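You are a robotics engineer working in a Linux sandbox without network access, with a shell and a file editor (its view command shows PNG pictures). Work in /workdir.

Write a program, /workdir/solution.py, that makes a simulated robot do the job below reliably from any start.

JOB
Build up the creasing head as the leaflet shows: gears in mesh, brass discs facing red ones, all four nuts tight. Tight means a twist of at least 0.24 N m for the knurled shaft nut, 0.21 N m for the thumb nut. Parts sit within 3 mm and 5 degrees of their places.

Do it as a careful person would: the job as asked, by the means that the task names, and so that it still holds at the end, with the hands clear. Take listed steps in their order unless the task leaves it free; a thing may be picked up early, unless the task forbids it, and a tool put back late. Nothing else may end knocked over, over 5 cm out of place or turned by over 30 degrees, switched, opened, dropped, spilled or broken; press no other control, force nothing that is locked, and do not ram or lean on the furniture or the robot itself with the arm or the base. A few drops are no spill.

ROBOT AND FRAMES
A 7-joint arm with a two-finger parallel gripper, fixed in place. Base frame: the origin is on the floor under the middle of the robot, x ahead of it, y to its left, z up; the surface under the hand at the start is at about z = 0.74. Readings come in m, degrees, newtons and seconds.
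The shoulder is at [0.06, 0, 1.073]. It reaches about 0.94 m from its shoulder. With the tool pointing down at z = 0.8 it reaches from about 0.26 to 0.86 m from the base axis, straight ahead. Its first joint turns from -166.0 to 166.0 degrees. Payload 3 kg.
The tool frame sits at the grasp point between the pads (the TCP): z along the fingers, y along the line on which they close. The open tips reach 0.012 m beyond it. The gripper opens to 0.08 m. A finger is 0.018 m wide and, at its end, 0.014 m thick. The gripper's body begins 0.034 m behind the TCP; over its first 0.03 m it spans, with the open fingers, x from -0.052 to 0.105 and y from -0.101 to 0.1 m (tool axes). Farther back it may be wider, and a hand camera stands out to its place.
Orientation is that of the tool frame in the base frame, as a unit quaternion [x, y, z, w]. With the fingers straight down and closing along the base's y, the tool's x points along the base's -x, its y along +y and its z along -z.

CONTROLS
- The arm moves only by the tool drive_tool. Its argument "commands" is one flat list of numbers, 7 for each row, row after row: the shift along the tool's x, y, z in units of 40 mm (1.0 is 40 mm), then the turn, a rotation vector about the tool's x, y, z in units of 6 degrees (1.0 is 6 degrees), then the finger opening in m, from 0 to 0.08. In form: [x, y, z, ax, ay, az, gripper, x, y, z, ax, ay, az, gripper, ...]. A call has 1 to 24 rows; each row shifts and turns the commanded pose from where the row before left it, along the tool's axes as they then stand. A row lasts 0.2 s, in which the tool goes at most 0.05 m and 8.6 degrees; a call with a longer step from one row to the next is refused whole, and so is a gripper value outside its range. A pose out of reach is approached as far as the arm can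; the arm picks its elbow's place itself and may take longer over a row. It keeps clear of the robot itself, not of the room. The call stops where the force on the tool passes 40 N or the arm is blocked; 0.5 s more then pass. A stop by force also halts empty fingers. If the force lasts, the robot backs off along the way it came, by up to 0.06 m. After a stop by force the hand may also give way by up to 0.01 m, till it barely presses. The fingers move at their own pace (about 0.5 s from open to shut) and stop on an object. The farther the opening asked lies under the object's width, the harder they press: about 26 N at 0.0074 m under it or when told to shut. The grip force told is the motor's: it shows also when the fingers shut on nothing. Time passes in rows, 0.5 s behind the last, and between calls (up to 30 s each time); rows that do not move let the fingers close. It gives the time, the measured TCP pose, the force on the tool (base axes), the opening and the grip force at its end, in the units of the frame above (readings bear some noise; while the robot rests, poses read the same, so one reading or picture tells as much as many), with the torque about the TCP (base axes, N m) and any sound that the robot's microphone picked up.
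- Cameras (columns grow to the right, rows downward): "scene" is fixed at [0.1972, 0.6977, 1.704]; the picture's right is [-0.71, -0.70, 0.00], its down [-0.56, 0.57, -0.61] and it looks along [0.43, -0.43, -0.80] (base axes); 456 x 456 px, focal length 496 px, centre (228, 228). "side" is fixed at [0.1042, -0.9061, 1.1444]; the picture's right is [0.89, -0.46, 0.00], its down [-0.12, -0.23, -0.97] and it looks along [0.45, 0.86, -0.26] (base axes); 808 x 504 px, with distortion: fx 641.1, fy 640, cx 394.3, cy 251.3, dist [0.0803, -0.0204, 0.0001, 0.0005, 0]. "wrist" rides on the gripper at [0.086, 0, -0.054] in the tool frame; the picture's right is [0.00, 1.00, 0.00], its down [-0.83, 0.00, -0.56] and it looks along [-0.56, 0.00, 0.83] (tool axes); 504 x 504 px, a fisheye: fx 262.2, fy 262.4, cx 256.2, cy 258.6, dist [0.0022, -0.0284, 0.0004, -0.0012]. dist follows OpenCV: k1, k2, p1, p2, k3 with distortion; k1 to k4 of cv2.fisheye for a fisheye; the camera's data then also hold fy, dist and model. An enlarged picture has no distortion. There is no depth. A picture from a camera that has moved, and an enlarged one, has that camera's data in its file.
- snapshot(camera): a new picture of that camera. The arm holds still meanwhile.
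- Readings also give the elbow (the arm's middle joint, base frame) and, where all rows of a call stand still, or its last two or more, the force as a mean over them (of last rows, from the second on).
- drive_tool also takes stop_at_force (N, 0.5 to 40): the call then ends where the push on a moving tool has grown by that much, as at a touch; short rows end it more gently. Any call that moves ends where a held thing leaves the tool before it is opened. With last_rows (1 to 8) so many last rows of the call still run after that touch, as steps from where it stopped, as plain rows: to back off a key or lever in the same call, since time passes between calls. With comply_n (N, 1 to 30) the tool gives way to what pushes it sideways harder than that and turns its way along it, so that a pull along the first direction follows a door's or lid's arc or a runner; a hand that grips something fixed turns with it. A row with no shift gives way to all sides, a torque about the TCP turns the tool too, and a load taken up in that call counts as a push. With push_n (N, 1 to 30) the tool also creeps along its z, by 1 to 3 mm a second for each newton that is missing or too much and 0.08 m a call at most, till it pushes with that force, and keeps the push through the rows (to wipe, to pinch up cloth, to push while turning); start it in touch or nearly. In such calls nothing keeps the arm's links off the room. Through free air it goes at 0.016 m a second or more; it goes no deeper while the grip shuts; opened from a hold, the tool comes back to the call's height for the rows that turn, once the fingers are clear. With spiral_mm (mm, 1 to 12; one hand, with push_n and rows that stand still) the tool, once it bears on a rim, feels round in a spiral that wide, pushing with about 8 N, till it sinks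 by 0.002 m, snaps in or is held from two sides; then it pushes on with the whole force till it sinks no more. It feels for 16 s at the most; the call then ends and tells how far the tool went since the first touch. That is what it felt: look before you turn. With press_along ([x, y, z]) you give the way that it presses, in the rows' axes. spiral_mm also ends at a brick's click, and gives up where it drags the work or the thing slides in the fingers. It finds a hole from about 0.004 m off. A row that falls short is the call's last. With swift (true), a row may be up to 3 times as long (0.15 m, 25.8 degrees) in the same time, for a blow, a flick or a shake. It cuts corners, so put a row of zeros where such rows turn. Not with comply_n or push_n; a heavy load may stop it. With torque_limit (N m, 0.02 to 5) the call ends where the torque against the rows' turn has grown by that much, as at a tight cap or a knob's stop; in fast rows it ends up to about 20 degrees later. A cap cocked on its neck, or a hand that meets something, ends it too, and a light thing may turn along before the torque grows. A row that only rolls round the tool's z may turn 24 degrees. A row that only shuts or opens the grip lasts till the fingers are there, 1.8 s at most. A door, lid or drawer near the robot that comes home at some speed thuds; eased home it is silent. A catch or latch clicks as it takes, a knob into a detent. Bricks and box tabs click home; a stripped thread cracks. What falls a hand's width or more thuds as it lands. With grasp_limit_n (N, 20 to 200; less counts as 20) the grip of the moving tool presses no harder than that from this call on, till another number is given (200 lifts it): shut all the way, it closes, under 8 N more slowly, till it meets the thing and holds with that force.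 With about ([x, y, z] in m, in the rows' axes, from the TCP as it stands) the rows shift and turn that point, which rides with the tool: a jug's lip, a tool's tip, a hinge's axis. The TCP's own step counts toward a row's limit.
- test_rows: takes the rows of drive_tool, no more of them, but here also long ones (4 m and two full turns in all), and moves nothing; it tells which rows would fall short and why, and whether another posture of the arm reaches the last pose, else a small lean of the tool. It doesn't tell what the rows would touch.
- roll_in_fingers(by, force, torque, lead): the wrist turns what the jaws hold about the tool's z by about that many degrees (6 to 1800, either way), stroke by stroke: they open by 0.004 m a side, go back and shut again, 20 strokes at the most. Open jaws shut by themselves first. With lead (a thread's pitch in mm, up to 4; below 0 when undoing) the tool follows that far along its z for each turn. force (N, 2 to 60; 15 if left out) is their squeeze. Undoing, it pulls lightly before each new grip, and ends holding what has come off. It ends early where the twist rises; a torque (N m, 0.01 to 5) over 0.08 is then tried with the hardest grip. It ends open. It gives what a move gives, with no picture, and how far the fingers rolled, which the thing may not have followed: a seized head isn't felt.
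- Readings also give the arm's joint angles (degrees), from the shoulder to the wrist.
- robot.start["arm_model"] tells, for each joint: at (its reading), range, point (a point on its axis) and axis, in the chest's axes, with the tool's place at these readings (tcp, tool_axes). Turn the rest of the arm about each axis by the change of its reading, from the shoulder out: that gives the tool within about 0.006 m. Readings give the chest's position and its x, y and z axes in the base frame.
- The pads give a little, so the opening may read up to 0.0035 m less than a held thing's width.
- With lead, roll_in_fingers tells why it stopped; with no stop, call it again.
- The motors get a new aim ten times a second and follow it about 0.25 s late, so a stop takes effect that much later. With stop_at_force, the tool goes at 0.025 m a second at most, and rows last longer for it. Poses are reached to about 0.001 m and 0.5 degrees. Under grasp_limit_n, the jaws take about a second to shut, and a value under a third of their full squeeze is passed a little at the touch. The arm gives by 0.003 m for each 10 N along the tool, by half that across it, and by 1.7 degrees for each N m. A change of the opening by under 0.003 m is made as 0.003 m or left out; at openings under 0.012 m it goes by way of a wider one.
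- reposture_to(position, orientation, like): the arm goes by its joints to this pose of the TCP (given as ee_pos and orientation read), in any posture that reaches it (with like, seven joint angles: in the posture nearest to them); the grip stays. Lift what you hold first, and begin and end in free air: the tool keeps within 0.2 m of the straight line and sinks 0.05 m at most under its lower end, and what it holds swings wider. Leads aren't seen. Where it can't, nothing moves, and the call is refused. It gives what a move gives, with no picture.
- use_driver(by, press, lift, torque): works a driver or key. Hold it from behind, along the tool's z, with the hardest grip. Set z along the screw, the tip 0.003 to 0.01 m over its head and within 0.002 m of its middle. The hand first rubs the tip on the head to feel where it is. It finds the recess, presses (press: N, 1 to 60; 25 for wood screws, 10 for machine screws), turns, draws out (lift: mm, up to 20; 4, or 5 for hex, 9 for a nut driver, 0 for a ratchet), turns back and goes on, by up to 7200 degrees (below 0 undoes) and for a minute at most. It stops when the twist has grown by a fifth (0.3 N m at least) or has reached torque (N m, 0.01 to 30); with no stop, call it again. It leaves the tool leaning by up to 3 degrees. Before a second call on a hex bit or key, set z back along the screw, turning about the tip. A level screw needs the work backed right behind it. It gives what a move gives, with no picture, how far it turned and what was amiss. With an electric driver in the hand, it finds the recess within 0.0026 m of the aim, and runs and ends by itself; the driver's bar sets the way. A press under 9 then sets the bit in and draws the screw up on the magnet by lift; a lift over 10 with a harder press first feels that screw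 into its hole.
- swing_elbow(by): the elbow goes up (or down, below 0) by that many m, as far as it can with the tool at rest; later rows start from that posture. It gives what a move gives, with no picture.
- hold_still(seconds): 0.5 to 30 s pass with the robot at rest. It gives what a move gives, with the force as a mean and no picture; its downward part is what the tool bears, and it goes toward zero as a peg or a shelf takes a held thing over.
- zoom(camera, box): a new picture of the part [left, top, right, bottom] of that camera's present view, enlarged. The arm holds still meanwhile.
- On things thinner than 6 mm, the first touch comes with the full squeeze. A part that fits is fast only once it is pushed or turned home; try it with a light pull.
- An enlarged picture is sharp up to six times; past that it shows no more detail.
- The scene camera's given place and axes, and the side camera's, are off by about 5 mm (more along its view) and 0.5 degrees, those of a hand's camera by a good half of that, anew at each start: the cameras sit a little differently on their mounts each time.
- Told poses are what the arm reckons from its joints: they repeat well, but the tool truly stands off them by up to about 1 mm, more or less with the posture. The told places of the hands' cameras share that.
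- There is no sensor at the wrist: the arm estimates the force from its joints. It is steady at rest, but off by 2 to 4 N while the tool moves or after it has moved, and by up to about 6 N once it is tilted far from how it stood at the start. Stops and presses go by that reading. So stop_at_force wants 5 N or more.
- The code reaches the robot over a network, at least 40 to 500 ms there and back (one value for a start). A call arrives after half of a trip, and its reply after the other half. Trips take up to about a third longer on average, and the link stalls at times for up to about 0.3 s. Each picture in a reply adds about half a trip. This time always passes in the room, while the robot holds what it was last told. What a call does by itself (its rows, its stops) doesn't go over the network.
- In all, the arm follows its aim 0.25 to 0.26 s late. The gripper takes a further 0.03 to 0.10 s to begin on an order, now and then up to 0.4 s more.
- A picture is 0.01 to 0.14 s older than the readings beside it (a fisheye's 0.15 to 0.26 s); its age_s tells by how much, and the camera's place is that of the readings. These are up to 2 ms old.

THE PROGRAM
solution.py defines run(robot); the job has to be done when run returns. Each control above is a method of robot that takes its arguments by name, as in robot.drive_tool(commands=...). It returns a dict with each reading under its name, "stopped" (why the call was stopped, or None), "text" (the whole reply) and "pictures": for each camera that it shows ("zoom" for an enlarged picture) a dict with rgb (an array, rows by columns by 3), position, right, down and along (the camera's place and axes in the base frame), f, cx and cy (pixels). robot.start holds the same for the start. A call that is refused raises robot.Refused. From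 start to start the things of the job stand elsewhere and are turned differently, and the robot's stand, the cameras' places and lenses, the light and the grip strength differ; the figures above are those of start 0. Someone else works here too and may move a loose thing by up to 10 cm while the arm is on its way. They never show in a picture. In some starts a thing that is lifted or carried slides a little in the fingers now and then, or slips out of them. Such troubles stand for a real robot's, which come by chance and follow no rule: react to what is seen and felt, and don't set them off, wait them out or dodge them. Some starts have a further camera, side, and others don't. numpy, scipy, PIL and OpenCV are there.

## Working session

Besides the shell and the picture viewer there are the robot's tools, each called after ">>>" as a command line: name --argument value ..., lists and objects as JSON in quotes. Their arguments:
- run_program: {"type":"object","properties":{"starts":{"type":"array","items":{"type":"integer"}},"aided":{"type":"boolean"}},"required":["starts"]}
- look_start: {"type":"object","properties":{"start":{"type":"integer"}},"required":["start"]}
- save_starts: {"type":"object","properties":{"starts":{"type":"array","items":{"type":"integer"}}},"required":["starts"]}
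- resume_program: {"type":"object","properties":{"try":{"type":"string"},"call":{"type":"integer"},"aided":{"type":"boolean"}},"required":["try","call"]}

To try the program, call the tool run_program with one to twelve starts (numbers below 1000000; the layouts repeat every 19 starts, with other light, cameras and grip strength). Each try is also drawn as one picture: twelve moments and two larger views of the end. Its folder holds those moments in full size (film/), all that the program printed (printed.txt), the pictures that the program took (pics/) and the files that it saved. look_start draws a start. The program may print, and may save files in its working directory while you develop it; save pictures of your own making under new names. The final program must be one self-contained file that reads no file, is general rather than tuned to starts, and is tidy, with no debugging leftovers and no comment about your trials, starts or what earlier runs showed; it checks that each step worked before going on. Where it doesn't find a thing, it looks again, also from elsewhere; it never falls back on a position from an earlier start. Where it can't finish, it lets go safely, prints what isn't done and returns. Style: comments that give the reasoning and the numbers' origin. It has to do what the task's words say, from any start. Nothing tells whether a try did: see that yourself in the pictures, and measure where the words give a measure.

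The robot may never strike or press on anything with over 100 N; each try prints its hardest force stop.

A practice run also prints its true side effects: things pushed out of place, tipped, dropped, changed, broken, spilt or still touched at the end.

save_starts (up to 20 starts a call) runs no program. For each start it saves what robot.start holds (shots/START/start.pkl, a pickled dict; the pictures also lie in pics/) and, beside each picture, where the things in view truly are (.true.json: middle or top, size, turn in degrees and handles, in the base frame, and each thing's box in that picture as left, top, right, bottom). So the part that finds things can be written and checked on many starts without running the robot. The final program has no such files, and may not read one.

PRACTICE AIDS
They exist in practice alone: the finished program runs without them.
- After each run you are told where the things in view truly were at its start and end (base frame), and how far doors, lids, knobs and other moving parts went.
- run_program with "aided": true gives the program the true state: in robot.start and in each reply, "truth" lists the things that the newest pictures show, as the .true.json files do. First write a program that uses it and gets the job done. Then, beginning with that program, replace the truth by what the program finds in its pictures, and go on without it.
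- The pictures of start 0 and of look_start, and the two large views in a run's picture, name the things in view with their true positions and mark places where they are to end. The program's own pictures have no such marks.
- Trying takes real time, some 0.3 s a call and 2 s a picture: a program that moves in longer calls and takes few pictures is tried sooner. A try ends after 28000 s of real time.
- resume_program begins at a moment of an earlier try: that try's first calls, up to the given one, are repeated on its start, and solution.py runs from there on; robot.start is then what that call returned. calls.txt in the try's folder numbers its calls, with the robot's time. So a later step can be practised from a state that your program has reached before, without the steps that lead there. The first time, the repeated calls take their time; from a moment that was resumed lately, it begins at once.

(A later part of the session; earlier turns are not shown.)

```bash
cd /workdir && ls && wc -l src/*.py && cat mk.sh && ls runs | tail -12
```

```text
__pycache__
cal.pkl
devlib.py
ed.py
feas.txt
fits.py
lib.py
lib0.py
mk.sh
mont.py
old
parts.pkl
pics
runs
shots
slips.py
solution.py
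src
src_bak1
start0
summ.py
surv
t_base.py
t_blk.py
t_body.py
t_cal.py
t_col.py
t_det.py
t_drag.py
t_fal.py
t_feas.py
t_feas2.py
t_fing.py
t_fit.py
t_ins.py
t_leaf.py
t_leaf2.py
t_leaf3.py
t_plot.py
t_probe.py
t_prof.py
t_spot.py
t_sw.py
t_x.py
tools.py
tr.py
tw.py
v
vfal.py
    91 src/a_view.py
   113 src/b_edges.py
    86 src/c_body.py
   278 src/d_things.py
    28 src/dev.py
   281 src/e_bench.py
   159 src/f_arm.py
   135 src/g_shapes.py
    65 src/h_base.py
   694 src/i_job.py
   121 src/z_dev.py
  2051 total
#!/bin/bash
# usage: mk.sh 'extra python lines'
cd /workdir; cat src/[a-i]_*.py src/dev.py src/z_dev.py > solution.py; echo "$1" >> solution.py; python3 -m py_compile solution.py && echo ok
027_start10
027_start7
028_start1
028_start10
028_start7
029_start11
029_start3
029_start4
030_start100
030_start112
030_start116
031_start116
```

```bash
cd /workdir && cat src/i_job.py
```

```text
# ---------------------------------------------------------------- the job
TRAVEL = 0.24                       # the TCP's height on the way: a held part clears the studs by 40 mm
HOVER = 45 * MM                     # over a grasp: the fingers clear the tallest loose part
DEPTH = TIP_LENGTH + TIP_GAP        # from the TCP to the underside of a part taken off the table
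RELEASE = SHAFT_TOP - 28 * MM       # the TCP's lowest over a shaft: the palm clears its tip by 6 mm
LAYERS = [(GEAR, GEAR), (BLUE, BLUE), (RED, BRASS), (YELLOW, YELLOW), (RED, BRASS), (GREEN, GREEN), (RED, BRASS)]


@dataclass(frozen=True)
class Thread:
    """Where a nut goes: its underside's height as it meets the upright's tip, as the thread takes
    it, and when it is home. `swing` is how far the hand may turn to either side there."""
    nut: Kind
    y: float
    tip: float
    start: float
    seat: float
    pitch: float
    twist: float
    swing: float


ON_SHAFT = Thread(SHAFT_NUT, SHAFT_Y, SHAFT_TOP, 146 * MM, STACK_TOP, 1.75 * MM, 0.24, 50)
ON_STUD = Thread(THUMB_NUT, POST_Y, STUD_TOP, 180.5 * MM, POST_TOP + BAR.height, 1.25 * MM, 0.21, 119)


def loose(kind):
    """An opening that frees a part and still keeps the fingers off its neighbours."""
    return 2 * kind.radius + 10 * MM


def seated(seen, slack=2.5 * MM):
    return seen.share > 0.3 and abs(seen.shift[2]) < slack


class Mishap(Exception):
    """Something went wrong that another attempt may mend."""


class Stuck(Exception):
    """The job cannot go on."""


class Job:
    def __init__(self, robot):
        self.arm = Arm(robot)
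        self.bench = None
        self.held = None            # the kind of part in the hand,
        self.source = None          # where it lay,
        self.grasp = None           # how it was taken,
        self.upright = False        # whether it is square in the fingers
        self.width = 0.0            # and how wide it read then
        self.dropped = None         # a kind of part that has slipped out and is not yet found
        self.left_at = None         # where a part left the fingers in the present step
        self.failures = []          # places where taking a part went wrong
        self.dragged = []           # kinds of which one has been dragged
        self.gear_turn = 0.0        # how the first gear's teeth stand
        self.underside = 0.0        # the height of the nut that is being run down

    @property
    def base(self):
        return self.bench.base

    @property
    def table(self):
        return self.base.origin[2]

    # ------------------------------------------------------------ moving
    def check(self, arrived=True):
        if self.held and self.arm.width < min(self.width / 2, 10 * MM):
            self.dropped, self.held, self.left_at = self.held, None, self.arm.place
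            raise Mishap(f"the {self.dropped.name} slipped out of the fingers")
        if not arrived:
            self.bench.blocked.append((self.arm.place, self.arm.axes))
            raise Mishap("the arm's way was not free")

    def rise(self):
        climb = self.table + TRAVEL - self.arm.place[2]
        if climb > 2 * MM:
            self.check(self.arm.shift(climb * UP, step=0.04))

    def travel(self, spot, yaw, tilt=0.0, opening=None, height=TRAVEL):
        """Goes straight up and then over to above the spot; by way of an inner circle if the
        leaflet is in the way or the arm too short."""
        arm, goal = self.arm, np.array([*spot[:2], self.table + height])
        self.rise()
        self.bench.swivel = arm.swivel
        points = self.bench.obstacles()
        if any(self.bench.room(*pose, OPEN, points) < 0 for pose in arm.path(goal, yaw, tilt, 0.05)[:-1]):
            here, there = (arm.shoulder * [1, 1, 0] + turn("z", arm.bearing(place)) @ [0.5, 0, goal[2]]
                           for place in (arm.place, goal))
            self.check(arm.move(here))
            self.check(arm.move(there, yaw, tilt))
        self.check(arm.move(goal, yaw, tilt, opening))
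        self.bench.swivel = arm.swivel

    def descend(self, goal, points, cramped):
        """Goes straight down to HOVER over a goal. The elbow drifts by some degrees on the way;
        where that matters, the hand goes in stages, and the elbow is set right between them."""
        arm, bench = self.arm, self.bench

        def room(place, swivel):
            bench.swivel = swivel
            return min(bench.room(place, arm.axes, arm.opening, points), 3 * MM)

        def mind_elbow():
            if not roomy and abs(arm.swivel) > 2:
                arm.lift_elbow()

        roomy = all(room(goal, arm.swivel + drift) >= room(goal, 0.0) for drift in (-8, 8))
        mind_elbow()
        for height in np.linspace(arm.place[2], goal[2] + HOVER, 2 if roomy else 4)[1:]:
            down = (height - arm.place[2]) * UP
            self.check(roomy or room(arm.place + down, arm.swivel) > LEAST_ROOM - 2 * MM)
            self.check(arm.shift(down, 0.02, stop_at_force=8) if cramped else arm.shift(down, 0.036))
            mind_elbow()

    def lower(self, z, row=4 * MM):
        """Goes down to a height, and tells whether it got there without bearing on anything.
        A mere rub may stop it too, so it goes on slowly as long as that gains ground."""
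        while True:
            before = self.arm.place[2]
            arrived = self.arm.shift((z - before) * UP, row, stop_at_force=7)
            self.check()
            if arrived or before - self.arm.place[2] < 1.5 * MM:
                return arrived
            row = 1 * MM

    # ------------------------------------------------------------ looking
    def cover(self, view, place, axes, opening, plate=True):
        """What hides things in a picture from the hand at that pose, as a test for points."""
        return lambda points: (self.bench.hides(view.eye, points, plate)
                               | hand_hides(view.eye, points, place, axes, opening))

    def plan_of(self, view, *hand):
        middle = view.eye + 0.2 * view.axes[2]
        return Plan(view, [*middle[:2], self.table], 0.45, self.cover(view, *hand))

    def look_round(self):
        view = self.arm.look()
        self.bench.take_in(self.plan_of(view, *self.arm.hand))
        return view

    def find_base(self):
        """Spots the base in the first pictures; if not, or if that was a mistake, from further places."""
        arm, table = self.arm, 0.74     # as the task gives it; it is felt later
        pictures = [] if self.bench else arm.robot.start["pictures"].values()
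        found = [spot_base(View(picture), table) for picture in pictures]
        _, base = max(found, key=lambda found: found[0], default=(0, None))
        for bearing in (0, -35, 35, -70, 70):
            if base:
                break
            arm.move(arm.shoulder * [1, 1, 0] + turn("z", bearing) @ [0.55, 0, table + 0.34], bearing, 0.0)
            _, base = spot_base(arm.look(), table)
        if not base:
            raise Stuck("the base is nowhere to be seen")
        self.bench = Bench(base, arm.shoulder)

    def feel_table(self):
        """The table's height as the arm reckons it, from a light touch with shut fingers."""
        spots = self.bench.free_spots(THUMB_NUT, self.base.origin)
        for spot in spots[:30:10]:
            self.travel(spot, self.arm.yaw, opening=0.0)
            self.check(self.arm.shift((HOVER + DEPTH - TRAVEL) * UP))
            if self.lower(self.table + DEPTH + 5 * MM) and not self.lower(self.table + DEPTH - 8 * MM, 1 * MM):
                self.arm.rest()
                return self.arm.reading["ee_pos"][2] - TIP_LENGTH
        raise Stuck("the table could not be felt")

    def survey(self):
        """Looks at the table from three sides and at the base from above, and works out the
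        camera's mount, the base's place, the leaflet's and those of the parts."""
        arm = self.arm
        self.find_base()
        shots, close = [], []
        side = np.sign(self.base.local(arm.place)[1]) or 1
        for y in (0.26 * side, 0, -0.26 * side):
            self.check(arm.move(self.base.at(-0.14, y, 0.34), self.base.yaw, 0.0))
            shots.append((arm.look(), arm.place, arm.axes, OPEN))
        for turned in (0, -85, 90, 175):
            self.check(arm.move(self.base.at(0, 0, 0.26), arm.bearing(self.base.origin) + turned))
            shots.append((arm.look(), arm.place, arm.axes, OPEN))
            if turned == 0:
                self.bench.base = spot_base(shots[-1][0], self.table)[1] or self.base
            if turned in (0, 175):
                close.append(arm.look(self.base.at(0, np.array([-1, 1]) * PLATE_HALF[1], PLATE_TOP)))
        views = [shot[0] for shot in shots] + close
        base, mount, share = calibrate(views, self.base, arm.mount, False)
        if share < 0.4:
            raise Mishap("what was taken for the base does not look like it from close by")
        self.bench.base, arm.mount = base, mount
        self.bench.leaflet = find_leaflet([self.plan_of(*shot) for shot in shots[:3]], self.base)
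        self.bench.take_in(self.plan_of(*shots[1]))
        # With the fingers always down, a lower camera and a higher table look the same.
        felt = Base([*self.base.origin[:2], self.feel_table()], self.base.yaw)
        self.bench.base, arm.mount, _ = calibrate(views, felt, arm.mount, True)
        self.bench.parts = []
        for shot in shots:
            self.bench.take_in(self.plan_of(*shot))

    def make_out(self, view, kind, middle, axis):
        """How a ring lies that may have fallen. Only close to other things can it be propped up."""
        points = self.bench.obstacles()

        def may_rest(centre, raised, leaning):
            if np.all(np.abs(self.base.local(centre))[:2] < PLATE_HALF - 4 * MM):
                return raised
            return not (raised or leaning) or np.hypot(*(points - centre).T[:2]).min() < kind.radius + 8 * MM

        return locate_fallen(view, kind, middle, self.table, self.cover(view, *self.arm.hand, False), may_rest, axis)

    def search(self, kind, places):
        """Looks down on the places, with the hand turned four ways, till a part of this kind turns
        up where none was known. It need not be upright, nor on the bare table."""
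        arm, bench = self.arm, self.bench
        known = [part.place for part in bench.parts if part.kind is kind]
        for turned, place in product((0, 175, 90, -85), places):
            out = (place - arm.shoulder) * [1, 1, 0]
            spot = arm.shoulder + unit(out) * np.clip(np.linalg.norm(out), 0.35, 0.7)
            self.travel(spot, arm.bearing(spot) + turned, opening=OPEN, height=0.28)
            view = self.look_round()
            if any(part.kind is kind and all(np.linalg.norm(part.place - old) > 20 * MM for old in known)
                   for part in bench.parts):
                return True
            plan = self.plan_of(view, *arm.hand, False)
            middles = [plan.grid[cell] for cell in plan.patches(kind)[1] if kind is not BAR]
            middles = [middle for middle in middles if np.hypot(*(middle - place)[:2]) < 0.25
                       and all(np.linalg.norm(middle - part.place) > 25 * MM for part in bench.parts)]
            for middle in middles[:2]:
                close = arm.look(column(middle, kind.radius + 15 * MM, 0, 1 * MM))
                part, share = self.make_out(close, kind, middle, np.zeros(3))
                if share > 0.5:
                    bench.parts.append(part)
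                    return True
        return False

    def find_dropped(self):
        if self.dropped:
            kind, self.dropped = self.dropped, None
            self.search(kind, [self.left_at])

    def inspect(self):
        """How the held part sits in the fingers, which it may have slid in."""
        arm, kind = self.arm, self.held
        view = arm.look([arm.place + 40 * MM * way for way in (*arm.axes.T[:2], *-arm.axes.T[:2])])
        return locate(view, kind, arm.place + DEPTH * arm.axes[:, 2], arm.axes * [-1, 1, -1],
                      [(-10, 10, 1), (0, 0, 1), (-10, 3, 1)], [FIXED, (-24, 24, 6), (-9, 6, 3) if kind is GEAR else FIXED])

    def behold(self, kind, seat):
        """Looks for a part at its seat on the base or up to 16 mm above it: from the front, and
        if that shows it badly, from either side of the front. Gives the best sighting."""
        highest, half = 16 * MM, BAR_HALF if kind is BAR else kind.radius + 10 * MM
        corners = [seat + self.base.axes @ [0, y, z] for y in (-half, half) for z in (0, highest + kind.height)]
        shifts = [(0, 0, 0.3), (0, 0, 0.3), (-2, highest / MM, 0.5)]
        turns = [FIXED, FIXED, ANY_TOOTH if kind is GEAR else FIXED]
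        sightings = []
        for yaw in self.base.yaw + np.array([0, 20, -20]):
            self.travel(seat - turn("z", yaw) @ [0.09, 0, 0], yaw, opening=OPEN,
                        height=max(TRAVEL, seat[2] - self.table + 0.11))
            sightings.append(locate(self.arm.look(corners), kind, seat, turn("z", self.base.yaw + 90), shifts, turns))
            if sightings[-1].share > SURE:
                break
        return max(sightings, key=lambda seen: seen.share)

    def look_for_lost(self, kind, seat):
        """If a part left the fingers over its seat in an earlier attempt: where it sits, or None."""
        if not self.held and self.left_at is not None and np.hypot(*(self.left_at - seat)[:2]) < 30 * MM:
            seen = self.behold(kind, seat)
            if seen.share > SURE:
                self.dropped = None
                return seen
        return None

    # ------------------------------------------------------------ taking parts off the table
    def choose(self, kind):
        """A part of this kind: one that has fallen on the base or another part, as it may be in
        the way; else the nearest that can be taken upright; else the one with most room."""
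        self.find_dropped()
        if not any(part.kind is kind for part in self.bench.parts):
            places = [self.base.at(x, y, 0) for x, y in ((-0.15, 0), (0, 0.2), (0, -0.2), (0.05, 0), (-0.15, 0.4), (-0.15, -0.4))]
            if not self.search(kind, places):
                raise Stuck(f"no {kind.name} is to be found")

        def failed(part):
            return sum(np.linalg.norm(part.place - place) < 20 * MM for place in self.failures)

        def rank(part):
            return failed(part), not self.fallen(part), np.linalg.norm(part.place - self.arm.place) + 20 * part.doubt

        self.bench.swivel = 0.0
        options = []
        for part in sorted((part for part in self.bench.parts if part.kind is kind), key=rank):
            grasp, room = self.bench.grasp(part)
            options.append((part, grasp, room))
            if grasp and (grasp.plain or self.fallen(part)):
                return options[-1]
        return max(options, key=lambda option: option[2] - failed(option[0]))

    def fallen(self, part):
< truncated lines 302-385 >
        self.held = None
        arm.grip(way.opening)
        bench.parts.append(Part(kind, spot, 8 * MM, way.yaw))

    def drag(self, part, trail):
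        """Draws a part along a trail with a fingertip on its top."""
        arm, bench = self.arm, self.bench
        self.dragged.append(part.kind)
        for _ in range(3):
            part = self.hover(part, trail[0][0], 0.0)
            bench.swivel, points = arm.swivel, bench.obstacles(without=part)
            poses = [(touch.place(part.place + by), touch.axes, touch.opening) for touch, by in trail]
            poses = list(takewhile(lambda pose: bench.room(*pose, points) > LEAST_ROOM, poses))
            if len(poses) > 2:
                break
            trail = bench.drag(part)
            if not trail:
                raise Mishap(f"there is no room for a fingertip on the {part.kind.name}")
        else:
            raise Mishap(f"the fingertip finds no way to the {part.kind.name}")
        start = poses[0][0]
        self.check(arm.move(start + HOVER * UP, trail[0][0].yaw, trail[0][0].tilt))
        # The arm gives, so aiming 4.5 mm too low makes a press of about 12 N; the pad grips better than the table.
        press = -4.5 * MM * UP
        if not self.lower(start[2] + 4 * MM):
            raise Mishap(f"something is in the way over the {part.kind.name}")
        arm.shift(start + press - arm.place, 1.5 * MM)
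        arm.follow([(place + press, axes, opening) for place, axes, opening in poses[1:]], stop_at_force=20)
        part.place, part.doubt = part.place + trail[len(poses) - 1][1], 8 * MM
        self.check(arm.shift(HOVER * UP, 0.02))
        self.look_round()

    def get_at(self, part, grasp, room):
        """Takes a part, or drags it to a better place. A grasp that eats into the margins is
        only made where dragging has been tried or cannot be done. Tells whether there was a way."""
        wanted = LEAST_ROOM if part.kind in self.dragged else 0.0
        trail = None if room > wanted else self.bench.drag(part)
        if trail:
            self.drag(part, trail)
        elif grasp:
            self.take(part, grasp, room)
        return bool(trail or grasp)

    def make_room(self):
        """Brings parts into the open that the hand could hardly take once the stacks have grown."""
        bench, left = self.bench, []
        for _ in range(12):
            if self.held:
                self.set_down()
            self.find_dropped()
            bench.swivel = 0.0
            cramped = [part for part in bench.parts if part not in left and bench.built_up(part).grasp(part)[1] < 1 * MM]
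            if not cramped:
                return
            if not self.get_at(cramped[0], *bench.grasp(cramped[0])):
                left.append(cramped[0])

    def fetch(self, kind):
        """Ends with a part held upright. One that could only be reached askew is put down in
        the open and taken anew."""
        for _ in range(6):
            if self.held and not (self.held is kind and self.upright):
                self.set_down()
            if self.held:
                return
            if not self.get_at(*self.choose(kind)):
                raise Stuck(f"the hand cannot get at the {kind.name}")
        raise Mishap(f"the {kind.name} could not be taken upright")

    def present(self, kind, seat, yaw, crooked):
        """Fetches a part and holds it over its seat. Gives the middle of its underside in the
        tool's axes, and how it is turned. More tilt than `crooked` calls for a new grasp."""
        self.fetch(kind)
        self.travel(seat, yaw)
        seen = self.inspect()
        (ahead, _, higher), (_, tilted, turned) = seen.shift, seen.turns
        if seen.share < SURE or abs(tilted) > crooked:
            self.upright = False
            raise Mishap(f"the {kind.name} has slid in the fingers")
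        return np.array([-ahead - kind.height / 2 * np.sin(np.radians(tilted)), 0, DEPTH - higher]), turned

    def line_up(self, foot, offset, yaw):
        """Brings the held part's underside straight over a point, and then down to it."""
        arm, goal = self.arm, foot - facing(yaw) @ offset
        self.check(arm.move(np.array([*goal[:2], arm.place[2]]), yaw, 0.0))
        self.check(arm.shift((goal[2] - arm.place[2]) * UP, 0.02))

    def let_go(self):
        kind, self.held, self.left_at = self.held, None, self.arm.place
        self.arm.grip(loose(kind))

    # ------------------------------------------------------------ the steps
    def thread_ring(self, kind, side, seat):
        """Threads a ring on a shaft as far as the hand can go; it slides down the rest."""
        yaw = self.base.yaw + 90
        offset, turned = self.present(kind, seat, yaw, 4.0)
        if kind is GEAR and side > 0:
            yaw += wrap(TOOTH / 2 - self.gear_turn - turned, TOOTH)
        self.line_up(self.base.at(0, side * SHAFT_Y, SHAFT_TOP + 6 * MM), offset, yaw)
        if not self.lower(max(self.table + RELEASE, seat[2] + offset[2] + 2 * MM)):
            raise Mishap(f"the {kind.name} did not go over the shaft")
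        self.let_go()
        return self.behold(kind, seat)

    def put_ring(self, kind, side):
        seat = self.base.at(0, side * SHAFT_Y, self.bench.stack[side])
        seen = self.look_for_lost(kind, seat) or self.thread_ring(kind, side, seat)
        if kind is GEAR and side > 0:
            # Where teeth have landed on teeth, a roll of either gear lets the upper one drop in.
            for roll in ((-1, 26 * MM, 1), (1, 34 * MM, 1), (-1, 26 * MM, -1), (1, 34 * MM, -1)):
                if not seated(seen):
                    self.roll_gear(*roll)
                    seen = self.behold(kind, seat)
        if not seated(seen):
            raise Stuck(f"the {kind.name} has not gone down to its seat")
        self.gear_turn = seen.turns[2]
        self.bench.stack[side] += kind.height

    def roll_gear(self, side, height, way):
        """Rolls a gear on its shaft by a tooth, with a fingertip's edge as the rack. The hand leans
        back from the shafts, and its middle stands in the gap between shaft and post."""
        arm, base, opening, stroke = self.arm, self.base, 53 * MM, 10 * MM
        edge = np.array([-9 * MM, -side * (opening / 2 + 7 * MM), TIP_LENGTH])
        points = self.bench.obstacles()
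        points = points[np.linalg.norm(points - base.at(0, side * SHAFT_Y, height), axis=1) > GEAR.radius + 8 * MM]

        def place(tilt, ahead, along):
            return base.at(ahead - GEAR.radius, side * SHAFT_Y + way * along, height) - facing(base.yaw, tilt) @ edge

        def room(tilt):
            return min(self.bench.room(place(tilt, 0, along), facing(base.yaw, tilt), opening, points)
                       for along in (-stroke / 2, stroke / 2))

        tilt = max((-24, -28, -20), key=lambda tilt: min(room(tilt), 0))
        start = place(tilt, -7 * MM, -stroke / 2)
        self.travel(start, base.yaw, tilt, opening)
        self.check(arm.shift((start[2] + HOVER - arm.place[2]) * UP, 0.02))
        self.check(self.lower(start[2]))
        self.check(arm.move(start))
        arm.shift(11 * MM * base.axes[:, 0], 1 * MM, stop_at_force=6)
        arm.shift(1 * MM * base.axes[:, 0])
        arm.shift(way * stroke * base.axes[:, 1], 1.5 * MM, stop_at_force=15)
        self.check(arm.shift(-8 * MM * base.axes[:, 0]))

    def lay_bar(self, seat):
        yaw = self.base.yaw + 90
        offset, _ = self.present(BAR, seat, yaw, 2.5)
        self.line_up(self.base.at(0, 0, STUD_TOP + 8 * MM), offset, yaw)
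        self.lower(seat[2] + offset[2] - 2 * MM, 1.5 * MM)
        if self.arm.place[2] - offset[2] > seat[2] + 4 * MM:
            raise Mishap("the bar did not go over the studs")
        self.let_go()
        return self.behold(BAR, seat)

    def put_bar(self):
        seat = self.base.at(0, 0, POST_TOP)
        if not seated(self.look_for_lost(BAR, seat) or self.lay_bar(seat)):
            raise Stuck("the bar does not lie on the posts")
        self.bench.bridged = True

    def stroke_start(self, thread, side):
        """A nut's seat, and the yaw at which each stroke begins. On a shaft, the palm has to swing
        between the posts; on a stud only the last joint's range counts."""
        seat = self.base.at(0, side * thread.y, thread.seat)
        return seat, (self.base.yaw + 90 if thread is ON_SHAFT else self.arm.bearing(seat) + 45) + thread.swing

    def start_nut(self, thread, side):
        """Sets a nut on its thread and turns it in till a light pull no longer lifts it."""
        arm, sweep = self.arm, 2 * thread.swing
        seat, first = self.stroke_start(thread, side)
        if self.look_for_lost(thread.nut, seat):
            return
        offset, _ = self.present(thread.nut, seat, first, 2.5)
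        start = self.table + thread.start + offset[2]
        # The camera is least sure along its line of sight, so that is the way to try other places.
        for nudge in (0, 1.3 * MM, -2.6 * MM):
            offset[0] += nudge
            self.line_up(seat + (thread.tip - thread.seat + 5 * MM) * UP, offset, first)
            if self.lower(start + 4 * MM, 2.5 * MM):
                self.lower(start - 4 * MM, 1 * MM)
            if arm.place[2] < start + 2.5 * MM:
                break
            self.check(arm.shift((self.table + thread.tip + offset[2] + 5 * MM - arm.place[2]) * UP, 0.01))
        else:
            raise Mishap(f"the {thread.nut.name} did not go over the tip")
        touch = arm.place[2] - offset[2]
        feed = thread.pitch * sweep / 360
        poses = []
        for share in np.linspace(0, 1, int(sweep / 8) + 2):
            axes = facing(first - share * sweep)
            poses.append((np.array([*seat[:2], touch - 1.5 * MM - share * feed]) - axes @ offset, axes, 0.0))
        self.check(arm.follow(poses))
        low = arm.reading["ee_pos"][2]
        arm.shift(4 * MM * UP, 1.1 * MM)
        arm.rest()
        risen = arm.reading["ee_pos"][2] - low
        arm.shift(-2.5 * MM * UP)
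        self.check()
        if risen > 1.5 * MM:
            raise Mishap(f"the thread did not take the {thread.nut.name}")
        self.let_go()
        self.underside = low - offset[2]

    def wind_back(self, thread, seat, first):
        """Brings the open fingers round the nut at the start of a stroke."""
        arm = self.arm
        self.check(arm.roll(arm.yaw - first))
        self.check(arm.move(np.array([*seat[:2], max(self.underside, seat[2]) + DEPTH]), first, 0.0))

    def run_down(self, thread, seat, first):
        """Turns the nut stroke by stroke till the twist rises near its seat; farther up, a rise is
        only the reading's noise. Gives up 3 mm after it should have got there."""
        arm = self.arm
        while self.underside > seat[2] - 3 * MM:
            self.wind_back(thread, seat, first)
            arm.grip(0.0)
            free = arm.roll(2 * thread.swing, torque_limit=0.3)
            arm.grip(loose(thread.nut))
            self.underside -= thread.pitch * thread.swing / 180
            if not free and self.underside < seat[2] + 1.5 * MM:
                return

    def tighten(self, thread):
        """Turns on by 90 degrees, so that the pads end up sliding round the nut, and gives the
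        twist that it has stood. One reading is unsure by up to 0.08 N m, so this is the best mean
        of three, less what the open hand reads; and a rise in the last steps does not count."""
        arm = self.arm

        def twists(steps):
            return [(arm.roll(3), arm.twist)[1] for _ in range(steps)]

        slack = [arm.twist] + twists(1)
        arm.grip(0.0)
        wound = twists(30)
        arm.grip(loose(thread.nut))
        slack += [arm.twist] + twists(2)
        return np.convolve(wound[:-6], np.ones(3) / 3, "valid").max() - np.mean(slack)

    def screw_nut(self, thread, side):
        """Runs a started nut down and tightens it, till it is both seen at its seat and felt tight."""
        arm, nut = self.arm, thread.nut
        seat, first = self.stroke_start(thread, side)
        seen = self.behold(nut, seat) if np.linalg.norm(arm.place - seat) > 40 * MM else None
        for _ in range(6):
            if seen:
                self.underside = seen.place[2]
                self.travel(seat, first, opening=loose(nut))
                self.check(self.lower(max(self.underside, seat[2]) + DEPTH))
            self.run_down(thread, seat, first)
            self.wind_back(thread, seat, first)
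            twist = self.tighten(thread)
            seen = self.behold(nut, seat)
            if seated(seen, 1.5 * MM) and twist > thread.twist + 0.02:
                return
        raise Stuck(f"the {nut.name} does not get tight")

    def steps(self):
        """The steps in the leaflet's order: what each is called, and the call that does it."""
        sides = {-1: "by the red label", 1: "by the yellow label"}

        def nuts(thread):
            return [(f"{verb} the {thread.nut.name} {sides[side]}", action, thread, side)
                    for side in sides for verb, action in (("start", self.start_nut), ("tighten", self.screw_nut))]

        rings = [(f"put a {kind.name} on the shaft {sides[side]}", self.put_ring, kind, side)
                 for layer in LAYERS for side, kind in zip(sides, layer)]
        return ([("find the parts", self.survey), ("make room", self.make_room)] + rings
                + nuts(ON_SHAFT) + [("lay the bridge bar on", self.put_bar)] + nuts(ON_STUD))

    def attempt(self, action, *arguments):
        """Does a step. After a mishap the hand goes up, has a look, and begins the step anew."""
        if not self.dropped:
            self.left_at = None
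        for _ in range(10):
            try:
                return action(*arguments)
            except Mishap as mishap:
                print(f"Trying again: {mishap}.")
            with suppress(Mishap):
                self.rise()
            if not self.held:
                self.arm.grip(OPEN)
                if not self.dropped:
                    self.look_round()
        raise Stuck("too many attempts went wrong")

    def withdraw(self):
        """Puts down what is still held, and takes the hand up and away from the work."""
        if self.bench:
            for _ in range(3):
                with suppress(Mishap, Stuck):
                    if self.held:
                        self.set_down()
            with suppress(Mishap):
                self.travel(self.base.at(-0.18, 0, 0), self.base.yaw, height=0.3)


def run(robot):
    job = Job(robot)
    steps = job.steps()
    try:
        while steps:
            job.attempt(*steps[0][1:])
            steps.pop(0)
        print("The creasing head is built up, and its four nuts are tight.")
    except (Stuck, robot.Refused) as reason:
        print(f"Stopped: {reason}. Not done: " + "; ".join(step[0] for step in steps) + ".")
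    with suppress(robot.Refused):
        job.withdraw()
```

```bash
cd /workdir && sed -n 298,390p src/i_job.py
```

```text
                return options[-1]
        return max(options, key=lambda option: option[2] - failed(option[0]))

    def fallen(self, part):
        return part.lean > 0 or part.place[2] > self.table + 2 * MM

    def hover(self, part, grasp, room):
        """Brings the hand over the part, and looks where and how it now lies."""
        arm, bench, kind, goal = self.arm, self.bench, part.kind, grasp.place(part.place)
        self.travel(goal, grasp.yaw, grasp.tilt, grasp.opening)
        self.descend(goal, bench.obstacles(without=part), room < 3 * MM)
        view = self.look_round()
        self.failures.append(part.place)
        near = [other for other in bench.parts if other.kind is kind and np.linalg.norm(other.place - part.place) < 20 * MM]
        if not near:
            raise Mishap(f"the {kind.name} is no longer where it was seen")
        rough = part if self.fallen(part) else near[0]
        bench.parts = [other for other in bench.parts if other not in near]
        reach = np.clip(round(2 * rough.doubt / MM), 6, 16)
        seen = locate(view, kind, np.array([*rough.place[:2], self.table]), turn("z", rough.yaw),
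                      [(-reach, reach, 1), (-reach, reach, 1), (0, 0, 0.2)],
                      [FIXED, FIXED, {GEAR: (-9, 6, 3), BAR: (-3, 3, 1)}.get(kind, FIXED)], self.cover(view, *arm.hand))
        part, share = Part(kind, np.array([*seen.place[:2], self.table]), 0.7 * MM, rough.yaw + seen.turns[2]), seen.share
        if share < 0.55 and kind is not BAR:
            other, better = self.make_out(view, kind, rough.place + rough.height / 2 * UP, rough.axis * self.fallen(rough))
            if better > max(share + 0.1, 0.5):
                part, share = other, better
            elif self.fallen(rough):
                part, share = rough, SURE       # it has been made out before, from a better side
        if share < SURE:
            raise Mishap(f"the {kind.name} cannot be made out from close by")
        self.failures.pop()
        bench.parts.append(part)
        return part

    def take(self, part, grasp, room):
        """Takes a part up. The way to do so is planned anew till the look from close by bears it out."""
        arm, bench = self.arm, self.bench
        for _ in range(4):
            planned, part = part, self.hover(part, grasp, room)
            turned = wrap(part.yaw - planned.yaw, 180) if part.kind is BAR or part.lean else 0.0
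            grasp = replace(grasp, yaw=grasp.yaw + turned)
            goal, bench.swivel = grasp.place(part.place), arm.swivel
            if (abs(part.lean - planned.lean) < 8 and abs(turned) < 15
                    and bench.room(goal, grasp.axes, grasp.opening, bench.obstacles()) > min(room, 1 * MM) - 1.5 * MM):
                break
            grasp, room = bench.grasp(part)
            if not grasp:
                raise Mishap(f"there is no room for the hand at the {part.kind.name}")
        else:
            raise Mishap(f"the hand finds no way to the {part.kind.name}")
        self.check(arm.move(goal + HOVER * UP, grasp.yaw, grasp.tilt))
        self.lower(goal[2])
        if arm.place[2] < goal[2] + 2.5 * MM:
            arm.grip(0.0)
            # The pads give by up to 3.5 mm.
            if -4 * MM < arm.width - 2 * part.kind.radius < 2 * MM or part.lean and arm.width > 8 * MM:
                bench.parts.remove(part)
                self.held, self.source, self.grasp, self.width = part.kind, part.place, grasp, arm.width
                self.upright = grasp.plain and not self.fallen(part)
                return
            arm.grip(grasp.opening)
        self.failures.append(part.place)
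        if self.fallen(part):
            bench.parts.remove(part)
            self.dropped, self.left_at = part.kind, part.place
        raise Mishap(f"the fingers did not get round the {part.kind.name}")

    def set_down(self):
        """Puts the held part on a free spot in front of the base, or else back where it lay."""
        arm, bench, kind = self.arm, self.bench, self.held
        tilt = np.clip(self.grasp.tilt + self.grasp.swing, *TILTS)
        for spot in bench.free_spots(kind, arm.place)[:200:4]:
            yaws = bench.yaws(spot, self.base.yaw + 90, 180) if kind is BAR else bench.yaws(spot, arm.yaw, 15)
            ways = [Grasp(yaw, tilt, loose(kind), self.grasp.lift) for yaw in yaws]
            way, room = bench.roomiest([ways], spot)
            if room > 3 * MM:
                break
        else:
            spot, way = self.source, self.grasp
        goal = way.place(spot)
        self.travel(goal, way.yaw, way.tilt)
        self.check(arm.shift((goal[2] + HOVER - arm.place[2]) * UP, 0.036))
        if self.lower(goal[2] + 12 * MM):
            self.lower(goal[2] - 1 * MM, 1.5 * MM)
        if arm.place[2] > goal[2] + 13 * MM:
            bench.bare[np.linalg.norm(bench.front - spot, axis=-1) < 40 * MM] = False
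            raise Mishap("something lies where the part was to be put down")
        self.held = None
        arm.grip(way.opening)
        bench.parts.append(Part(kind, spot, 8 * MM, way.yaw))

    def drag(self, part, trail):
```

```bash
cd /workdir && cat src/a_view.py src/b_edges.py src/c_body.py
```

```text
import time
from contextlib import suppress
from copy import copy
from dataclasses import dataclass, replace
from itertools import product, takewhile

import cv2
import numpy as np
from scipy.ndimage import gaussian_filter1d
from scipy.optimize import least_squares
from scipy.spatial.transform import Rotation

MM = 0.001
UP = np.array([0.0, 0.0, 1.0])


def unit(v):
    return v / np.maximum(np.linalg.norm(v, axis=-1, keepdims=True), 1e-12)


def cross(a, b):
    """Many times quicker than numpy's for one pair of vectors."""
    return np.array([a[1] * b[2] - a[2] * b[1], a[2] * b[0] - a[0] * b[2], a[0] * b[1] - a[1] * b[0]])


def turn(axis, degrees):
    return Rotation.from_euler(axis, degrees, degrees=True).as_matrix()


def wrap(degrees, period=360.0):
    return (degrees + period / 2) % period - period / 2


class View:
    """A picture with its camera. `mount` corrects the told pose: a shift and a
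    rotation vector, both in the camera's own axes."""

    def __init__(self, picture, mount=None):
        self.picture = picture
        self.rgb = np.asarray(picture["rgb"], np.float32)
        self.focal = np.array([picture["f"], picture.get("fy", picture["f"])], float)
        # Pixel k spans k..k+1 in the told figures, but OpenCV puts its middle at k.
        self.centre = np.array([picture["cx"], picture["cy"]], float) - 0.5
        self.model = picture.get("model")
        self.dist = np.asarray(picture.get("dist", np.zeros(5)), float)
        told = np.array([picture["right"], picture["down"], picture["along"]], float)
        self.told_axes = Rotation.from_matrix(told).as_matrix()
        self.told_eye = np.array(picture["position"], float)
        self.set_mount(np.zeros(6) if mount is None else mount)

    def set_mount(self, mount):
        self.eye = self.told_eye + mount[:3] @ self.told_axes
        self.axes = Rotation.from_rotvec(mount[3:]).as_matrix() @ self.told_axes

    def project(self, points):
        """Pixels of points in the base frame; far outside for what the lens can't see."""
        q = (np.asarray(points, float) - self.eye) @ self.axes.T
        k = self.dist
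        if self.model == "fisheye":
            off = np.maximum(np.hypot(q[..., 0], q[..., 1]), 1e-9)
            angle = np.arctan2(off, q[..., 2])
            a2 = angle ** 2
            gain = angle * (1 + a2 * (k[0] + a2 * (k[1] + a2 * (k[2] + a2 * k[3])))) / off
            seen = angle < 1.08
        else:
            gain = 1 / np.maximum(q[..., 2], 1e-6)
            r2 = np.minimum((q[..., 0] ** 2 + q[..., 1] ** 2) * gain ** 2, 9.0)
            seen = r2 < (2.0 if self.model else 9.0)
            gain = gain * (1 + r2 * (k[0] + r2 * k[1]))
        return np.where(seen[..., None], q[..., :2] * gain[..., None] * self.focal + self.centre, -1e4)

    def holds(self, pixels, margin=1.0):
        size = np.array(self.rgb.shape[1::-1]) - 1
        return np.all((pixels >= margin) & (pixels <= size - margin), axis=-1)

    def sample(self, pixels):
        grid = np.asarray(pixels, np.float32)
        grid = grid[None] if grid.ndim == 2 else grid
        colours = cv2.remap(self.rgb, grid, None, cv2.INTER_LINEAR, borderMode=cv2.BORDER_REPLICATE)
        return colours.reshape(np.shape(pixels)[:-1] + (3,))

    def colours(self, points):
        """The colours at points in the base frame, and which of them are in the picture."""
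        pixels = self.project(points)
        return self.sample(pixels), self.holds(pixels)


def tint(rgb):
    """Log red/green, log blue/green and log brightness: light and colour cast only shift these."""
    log = np.log(np.maximum(rgb, 0) + 6.0)
    return np.stack([log[..., 0] - log[..., 1], log[..., 2] - log[..., 1], log.mean(-1)], -1)


# ---------------------------------------------------------------- fitting outlines
# An outline is a list of (points, tangents, outward, key): sample points on an edge, the
# edge's direction, the way out of the body, and the RGB direction in which the colour
# should change on the way out (None: any change counts).

BRIGHTER = np.ones(3) / np.sqrt(3)
LESS_RED = np.array([-0.9, 0.3, 0.3])


def segment(start, end, outward, key=None, count=8):
    start, end = np.asarray(start, float), np.asarray(end, float)
    points = start + np.linspace(0.12, 0.88, count)[:, None] * (end - start)
    return points, np.tile(unit(end - start), (count, 1)), np.tile(outward, (count, 1)), key


def arc(middle, radius, angles, key=None, axes=np.eye(3)):
    """Part of a circle round the z of `axes`; a negative radius is the rim of a hole."""
    cos, sin = np.cos(angles)[:, None], np.sin(angles)[:, None]
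    radial = cos * axes[:, 0] + sin * axes[:, 1]
    return middle + abs(radius) * radial, cos * axes[:, 1] - sin * axes[:, 0], np.sign(radius) * radial, key


def flanks(foot, radius, low, high, eye, key=None, count=12):
    """The two lines where an upright cylinder ends as seen from `eye`."""
    towards = (eye - foot) * [1, 1, 0]
    sine = min(radius / np.linalg.norm(towards), 0.95)
    towards = unit(towards)
    lines = []
    for side in (-1, 1):
        out = sine * towards + side * np.sqrt(1 - sine ** 2) * np.cross(UP, towards)
        lines.append(segment(foot + radius * out + low * UP, foot + radius * out + high * UP, out, key, count))
    return lines


def in_picture(view, outline):
    """Each sample's pixel, the outward normal there, and its colour key."""
    points, tangents, outward = (np.concatenate([edge[k] for edge in outline]) for k in range(3))
    keys = np.concatenate([np.broadcast_to(np.zeros(3) if edge[3] is None else edge[3], edge[0].shape)
                           for edge in outline])
    pixels = view.project(points)
    along = unit(view.project(points + 1e-4 * tangents) - pixels)
    normals = np.stack([along[:, 1], -along[:, 0]], 1)
    normals *= np.sign(np.sum(normals * (view.project(points + 1e-4 * outward) - pixels), 1))[:, None]
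    return pixels, normals, keys


def edge_profiles(view, pixels, normals, keys, reach):
    """How sharply the colour changes at each offset (px) along each normal."""
    offsets = np.arange(-np.ceil(reach) - 1, np.ceil(reach) + 1.25, 0.5)
    line = pixels[:, None] + offsets[:, None] * normals[:, None]
    across = np.stack([-normals[:, 1], normals[:, 0]], 1)[:, None]
    rgb = sum(view.sample(line + shift * across) for shift in (-1, 0, 1)) / 3
    slope = gaussian_filter1d(rgb, 2.0, axis=1, order=1, mode="nearest")
    keyed = np.einsum("nok,nk->no", slope, keys)
    return offsets, np.where(keys.any(1)[:, None], np.maximum(keyed, 0), np.linalg.norm(slope, axis=2))


def find_edges(view, outline, reach):
    """The pixels of the picture's edges nearest the outline, their normals and weights."""
    pixels, normals, keys = in_picture(view, outline)
    offsets, strength = edge_profiles(view, pixels, normals, keys, reach)
    inner = strength[:, 1:-1]
    peaks = (inner > strength[:, :-2]) & (inner >= strength[:, 2:])
    best = np.argmax(inner * peaks * np.exp(-(offsets[1:-1] / reach) ** 2), 1)
    row = np.arange(len(best))
    left, top, right = (strength[row, best + k] for k in range(3))
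    offset = offsets[best + 1] + 0.25 * (left - right) / np.minimum(left - 2 * top + right, -1e-6)
    # The grain makes slopes of about 0.5 grey levels a step; from 3 on an edge counts fully.
    weight = np.clip((top - 0.5) / 2.5, 0, 1) * peaks[row, best] * view.holds(pixels, 3)
    return pixels + np.clip(offset, -reach, reach)[:, None] * normals, normals, weight


def edge_scores(view, points, normals, blur):
    """For each row of points, how well the picture has edges there that run the right way.
    Faint edges count nearly as much as strong ones."""
    blur = max(blur, 1.0)
    smooth, pixels = cv2.GaussianBlur(view.rgb, (0, 0), blur), np.float32(view.project(points))
    dx, dy = (cv2.remap(cv2.Sobel(smooth, -1, *order, scale=blur / 8), pixels, None, cv2.INTER_LINEAR)
              for order in ((1, 0), (0, 1)))
    x, y = np.float32(normals.T[..., None])
    across, along = np.linalg.norm(dx * x + dy * y, axis=-1), np.linalg.norm(dy * x - dx * y, axis=-1)
    return np.mean((across - along) / (across + along + 8), 1)


def fit_outlines(model, guess, spread, reaches):
    """Moves the parameters till the outlines of model(parameters), a list of (view, outline),
    lie on the pictures' edges. `spread` is how far each may be expected off its guess.
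    Gives the parameters and, for each view, which samples found their edge."""
    guess, spread = np.asarray(guess, float), np.asarray(spread, float)
    scaled = np.zeros(len(guess))

    def misses(values):
        return np.concatenate([
            np.sum((view.project(np.concatenate([edge[0] for edge in outline])) - target) * normals, 1)
            for (view, outline), (target, normals, _) in zip(model(guess + spread * values), found)])

    for reach in reaches:
        found = [find_edges(view, outline, reach) for view, outline in model(guess + spread * scaled)]
        trust = np.concatenate([weight for _, _, weight in found])
        miss = misses(scaled)
        slopes = np.stack([(misses(scaled + 1e-3 * row) - miss) / 1e-3 for row in np.eye(len(guess))], 1)
        slopes[trust == 0] = 0
        step = np.zeros(len(guess))
        for _ in range(8):
            # Edges of other things are outliers: their weight falls off with the miss.
            weight = trust / (1 + ((miss + slopes @ step) / (0.3 * reach)) ** 2) ** 2
            normal = (slopes.T * weight) @ slopes + np.eye(len(guess))
            step = np.linalg.solve(normal, -(slopes.T * weight) @ miss - scaled)
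        scaled += step
    hits = (np.abs(misses(scaled)) < 0.6 * reaches[-1]) & (trust > 0.2)
    return guess + spread * scaled, np.split(hits, np.cumsum([len(f[2]) for f in found])[:-1])


# ---------------------------------------------------------------- the robot's body
def facing(yaw, tilt=0.0):
    """Tool axes with the fingers down. At yaw 0 the hand's camera is on the robot's side; the
    tilt turns about the closing line, so the pads stay upright, and lifts the camera."""
    return turn("z", yaw) @ np.diag([-1.0, 1.0, -1.0]) @ turn("y", tilt)


# Boxes (x from, x to, y from, y to, z from, z to, radius of the edges along z) in mm, measured
# in pictures of the arm. HAND is in the tool's axes. WRIST and FOREARM have their origin where
# joints 5 and 6 cross, z along joint 6, and x towards the tool's axis or along the forearm.
HAND = MM * np.array([
    (-21, 21, -101, 101, -55, -34, 0), (-27, 27, -102, 102, -80, -55, 0),
    (-32, 32, -103, 103, -106, -80, 0), (-52, -25, -16, 16, -82, -38, 0),
    (72, 107, -14, 14, -83, -46, 0), (20, 90, -5, 5, -98, -64, 0),
    (-44, 44, -44, 44, -290, -105, 44), (-34, 34, -88, 0, -148, -105, 12),
    (-14, 14, 0, 104, -127, -100, 0)])
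WRIST = MM * np.array([(-50, 100, -50, 50, -45, 45, 50), (10, 60, 0, 57, -44, 44, 0)])
FOREARM = MM * np.array([(-50, 50, -50, 50, 40, 90, 50), (-47, 47, -47, 47, 90, 131, 47),
                         (-230, 0, -40, 40, 45, 128, 0), (-400, -150, -56, 56, -56, 90, 0)])
FINGER = MM * np.array([(-9, 9, 0, 14, -6, 12, 0), (-10, 10, 0, 20, -16, -6, 0),
                        (-11, 11, 4, 27, -34, -16, 0)])
OPEN = 0.08
FINGERTIP = OPEN / 2 + 7 * MM   # from the TCP to the middle of an open finger's end
TIP_LENGTH = 13.3 * MM     # shut fingers touch the table with the TCP this far above it
TIP_GAP = 1.5 * MM         # kept over the table, as poses are reached to about 1 mm
# The links' lengths in robot.start["arm_model"].
UPPER_ARM, LOWER_ARM, ELBOW_OFFSET, WRIST_OFFSET, TOOL_LENGTH = 0.316, 0.384, 0.0825, 0.088, 0.207
LONGEST_REACH = 0.714      # shoulder to wrist; at 0.719 the arm is straight and loses its elbow


def posture(shoulder, place, axes, swivel):
    """The frames of wrist and forearm, or None if out of reach. The swivel is how many degrees
    the elbow stands off its highest place, round the line from shoulder to wrist."""
    upper, lower = np.hypot(UPPER_ARM, ELBOW_OFFSET), np.hypot(LOWER_ARM, ELBOW_OFFSET)
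    z = axes[:, 2]
    hub = place - TOOL_LENGTH * z
    forearm = unit(hub - shoulder)
    ahead = unit(forearm * [1, 1, 0])
    for _ in range(6):
        # Joint 7 stands on the far side of the wrist, also where the forearm hangs straight down.
        out = forearm - (forearm @ z) * z
        out = unit(np.sign(out @ ahead) * out + 0.02 * (ahead - (ahead @ z) * z))
        wrist = hub - WRIST_OFFSET * out
        reach = np.linalg.norm(wrist - shoulder)
        line = (wrist - shoulder) / reach
        dip = np.arccos(min((lower ** 2 + reach ** 2 - upper ** 2) / (2 * lower * reach), 1.0))
        dip += np.arctan2(ELBOW_OFFSET, LOWER_ARM)
        up = unit(UP - line[2] * line)
        elbow = np.cos(np.radians(swivel)) * up + np.sin(np.radians(swivel)) * cross(line, up)
        forearm = np.cos(dip) * line - np.sin(dip) * elbow
    # Joint 7 cannot stand between 119 and 151 degrees; 8 more are kept free on each side.
    roll = np.degrees(np.arctan2(out @ axes[:, 1], -out @ axes[:, 0]))
    # Joint 6 bends back by 35 degrees at the most.
    if not 0.22 < reach < LONGEST_REACH or out @ ahead < 0.5 or 111 < roll < 159 or out @ forearm < -0.45:
        return None
    pin = cross(out, z)
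    return [(wrist, np.stack([x, cross(pin, x), pin], 1)) for x in (out, forearm)]


def fingers(opening):
    boxes = FINGER + np.array([0, 0, 1, 1, 0, 0, 0]) * opening / 2
    mirrored = boxes.copy()
    mirrored[:, 2:4] = -boxes[:, 3:1:-1]
    return np.concatenate([boxes, mirrored])


def gap(boxes, origin, axes, points):
    """The least distance from the boxes to the points; below 0 if one is inside."""
    low, high, radius, far = boxes[:, :6:2], boxes[:, 1:6:2], boxes[:, 6], 0.03
    points = (points - origin) @ axes
    points = points[np.all((points > low.min(0) - far) & (points < high.max(0) + far), 1)]
    if not len(points):
        return far
    over = np.abs(points[:, None] - (high + low) / 2) - (high - low) / 2
    x, y = over[..., 0] + radius, over[..., 1] + radius
    flat = np.hypot(np.maximum(x, 0), np.maximum(y, 0)) + np.minimum(np.maximum(x, y), 0) - radius
    z = over[..., 2]
    return np.min(np.hypot(np.maximum(flat, 0), np.maximum(z, 0)) + np.minimum(np.maximum(flat, z), 0))


def lowest(boxes, origin, axes):
    """The height of the boxes' lowest corner."""
    ends = boxes[:, :6].reshape(-1, 3, 2) * axes[2][:, None]
    return origin[2] + ends.min(2).sum(1).min()
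```

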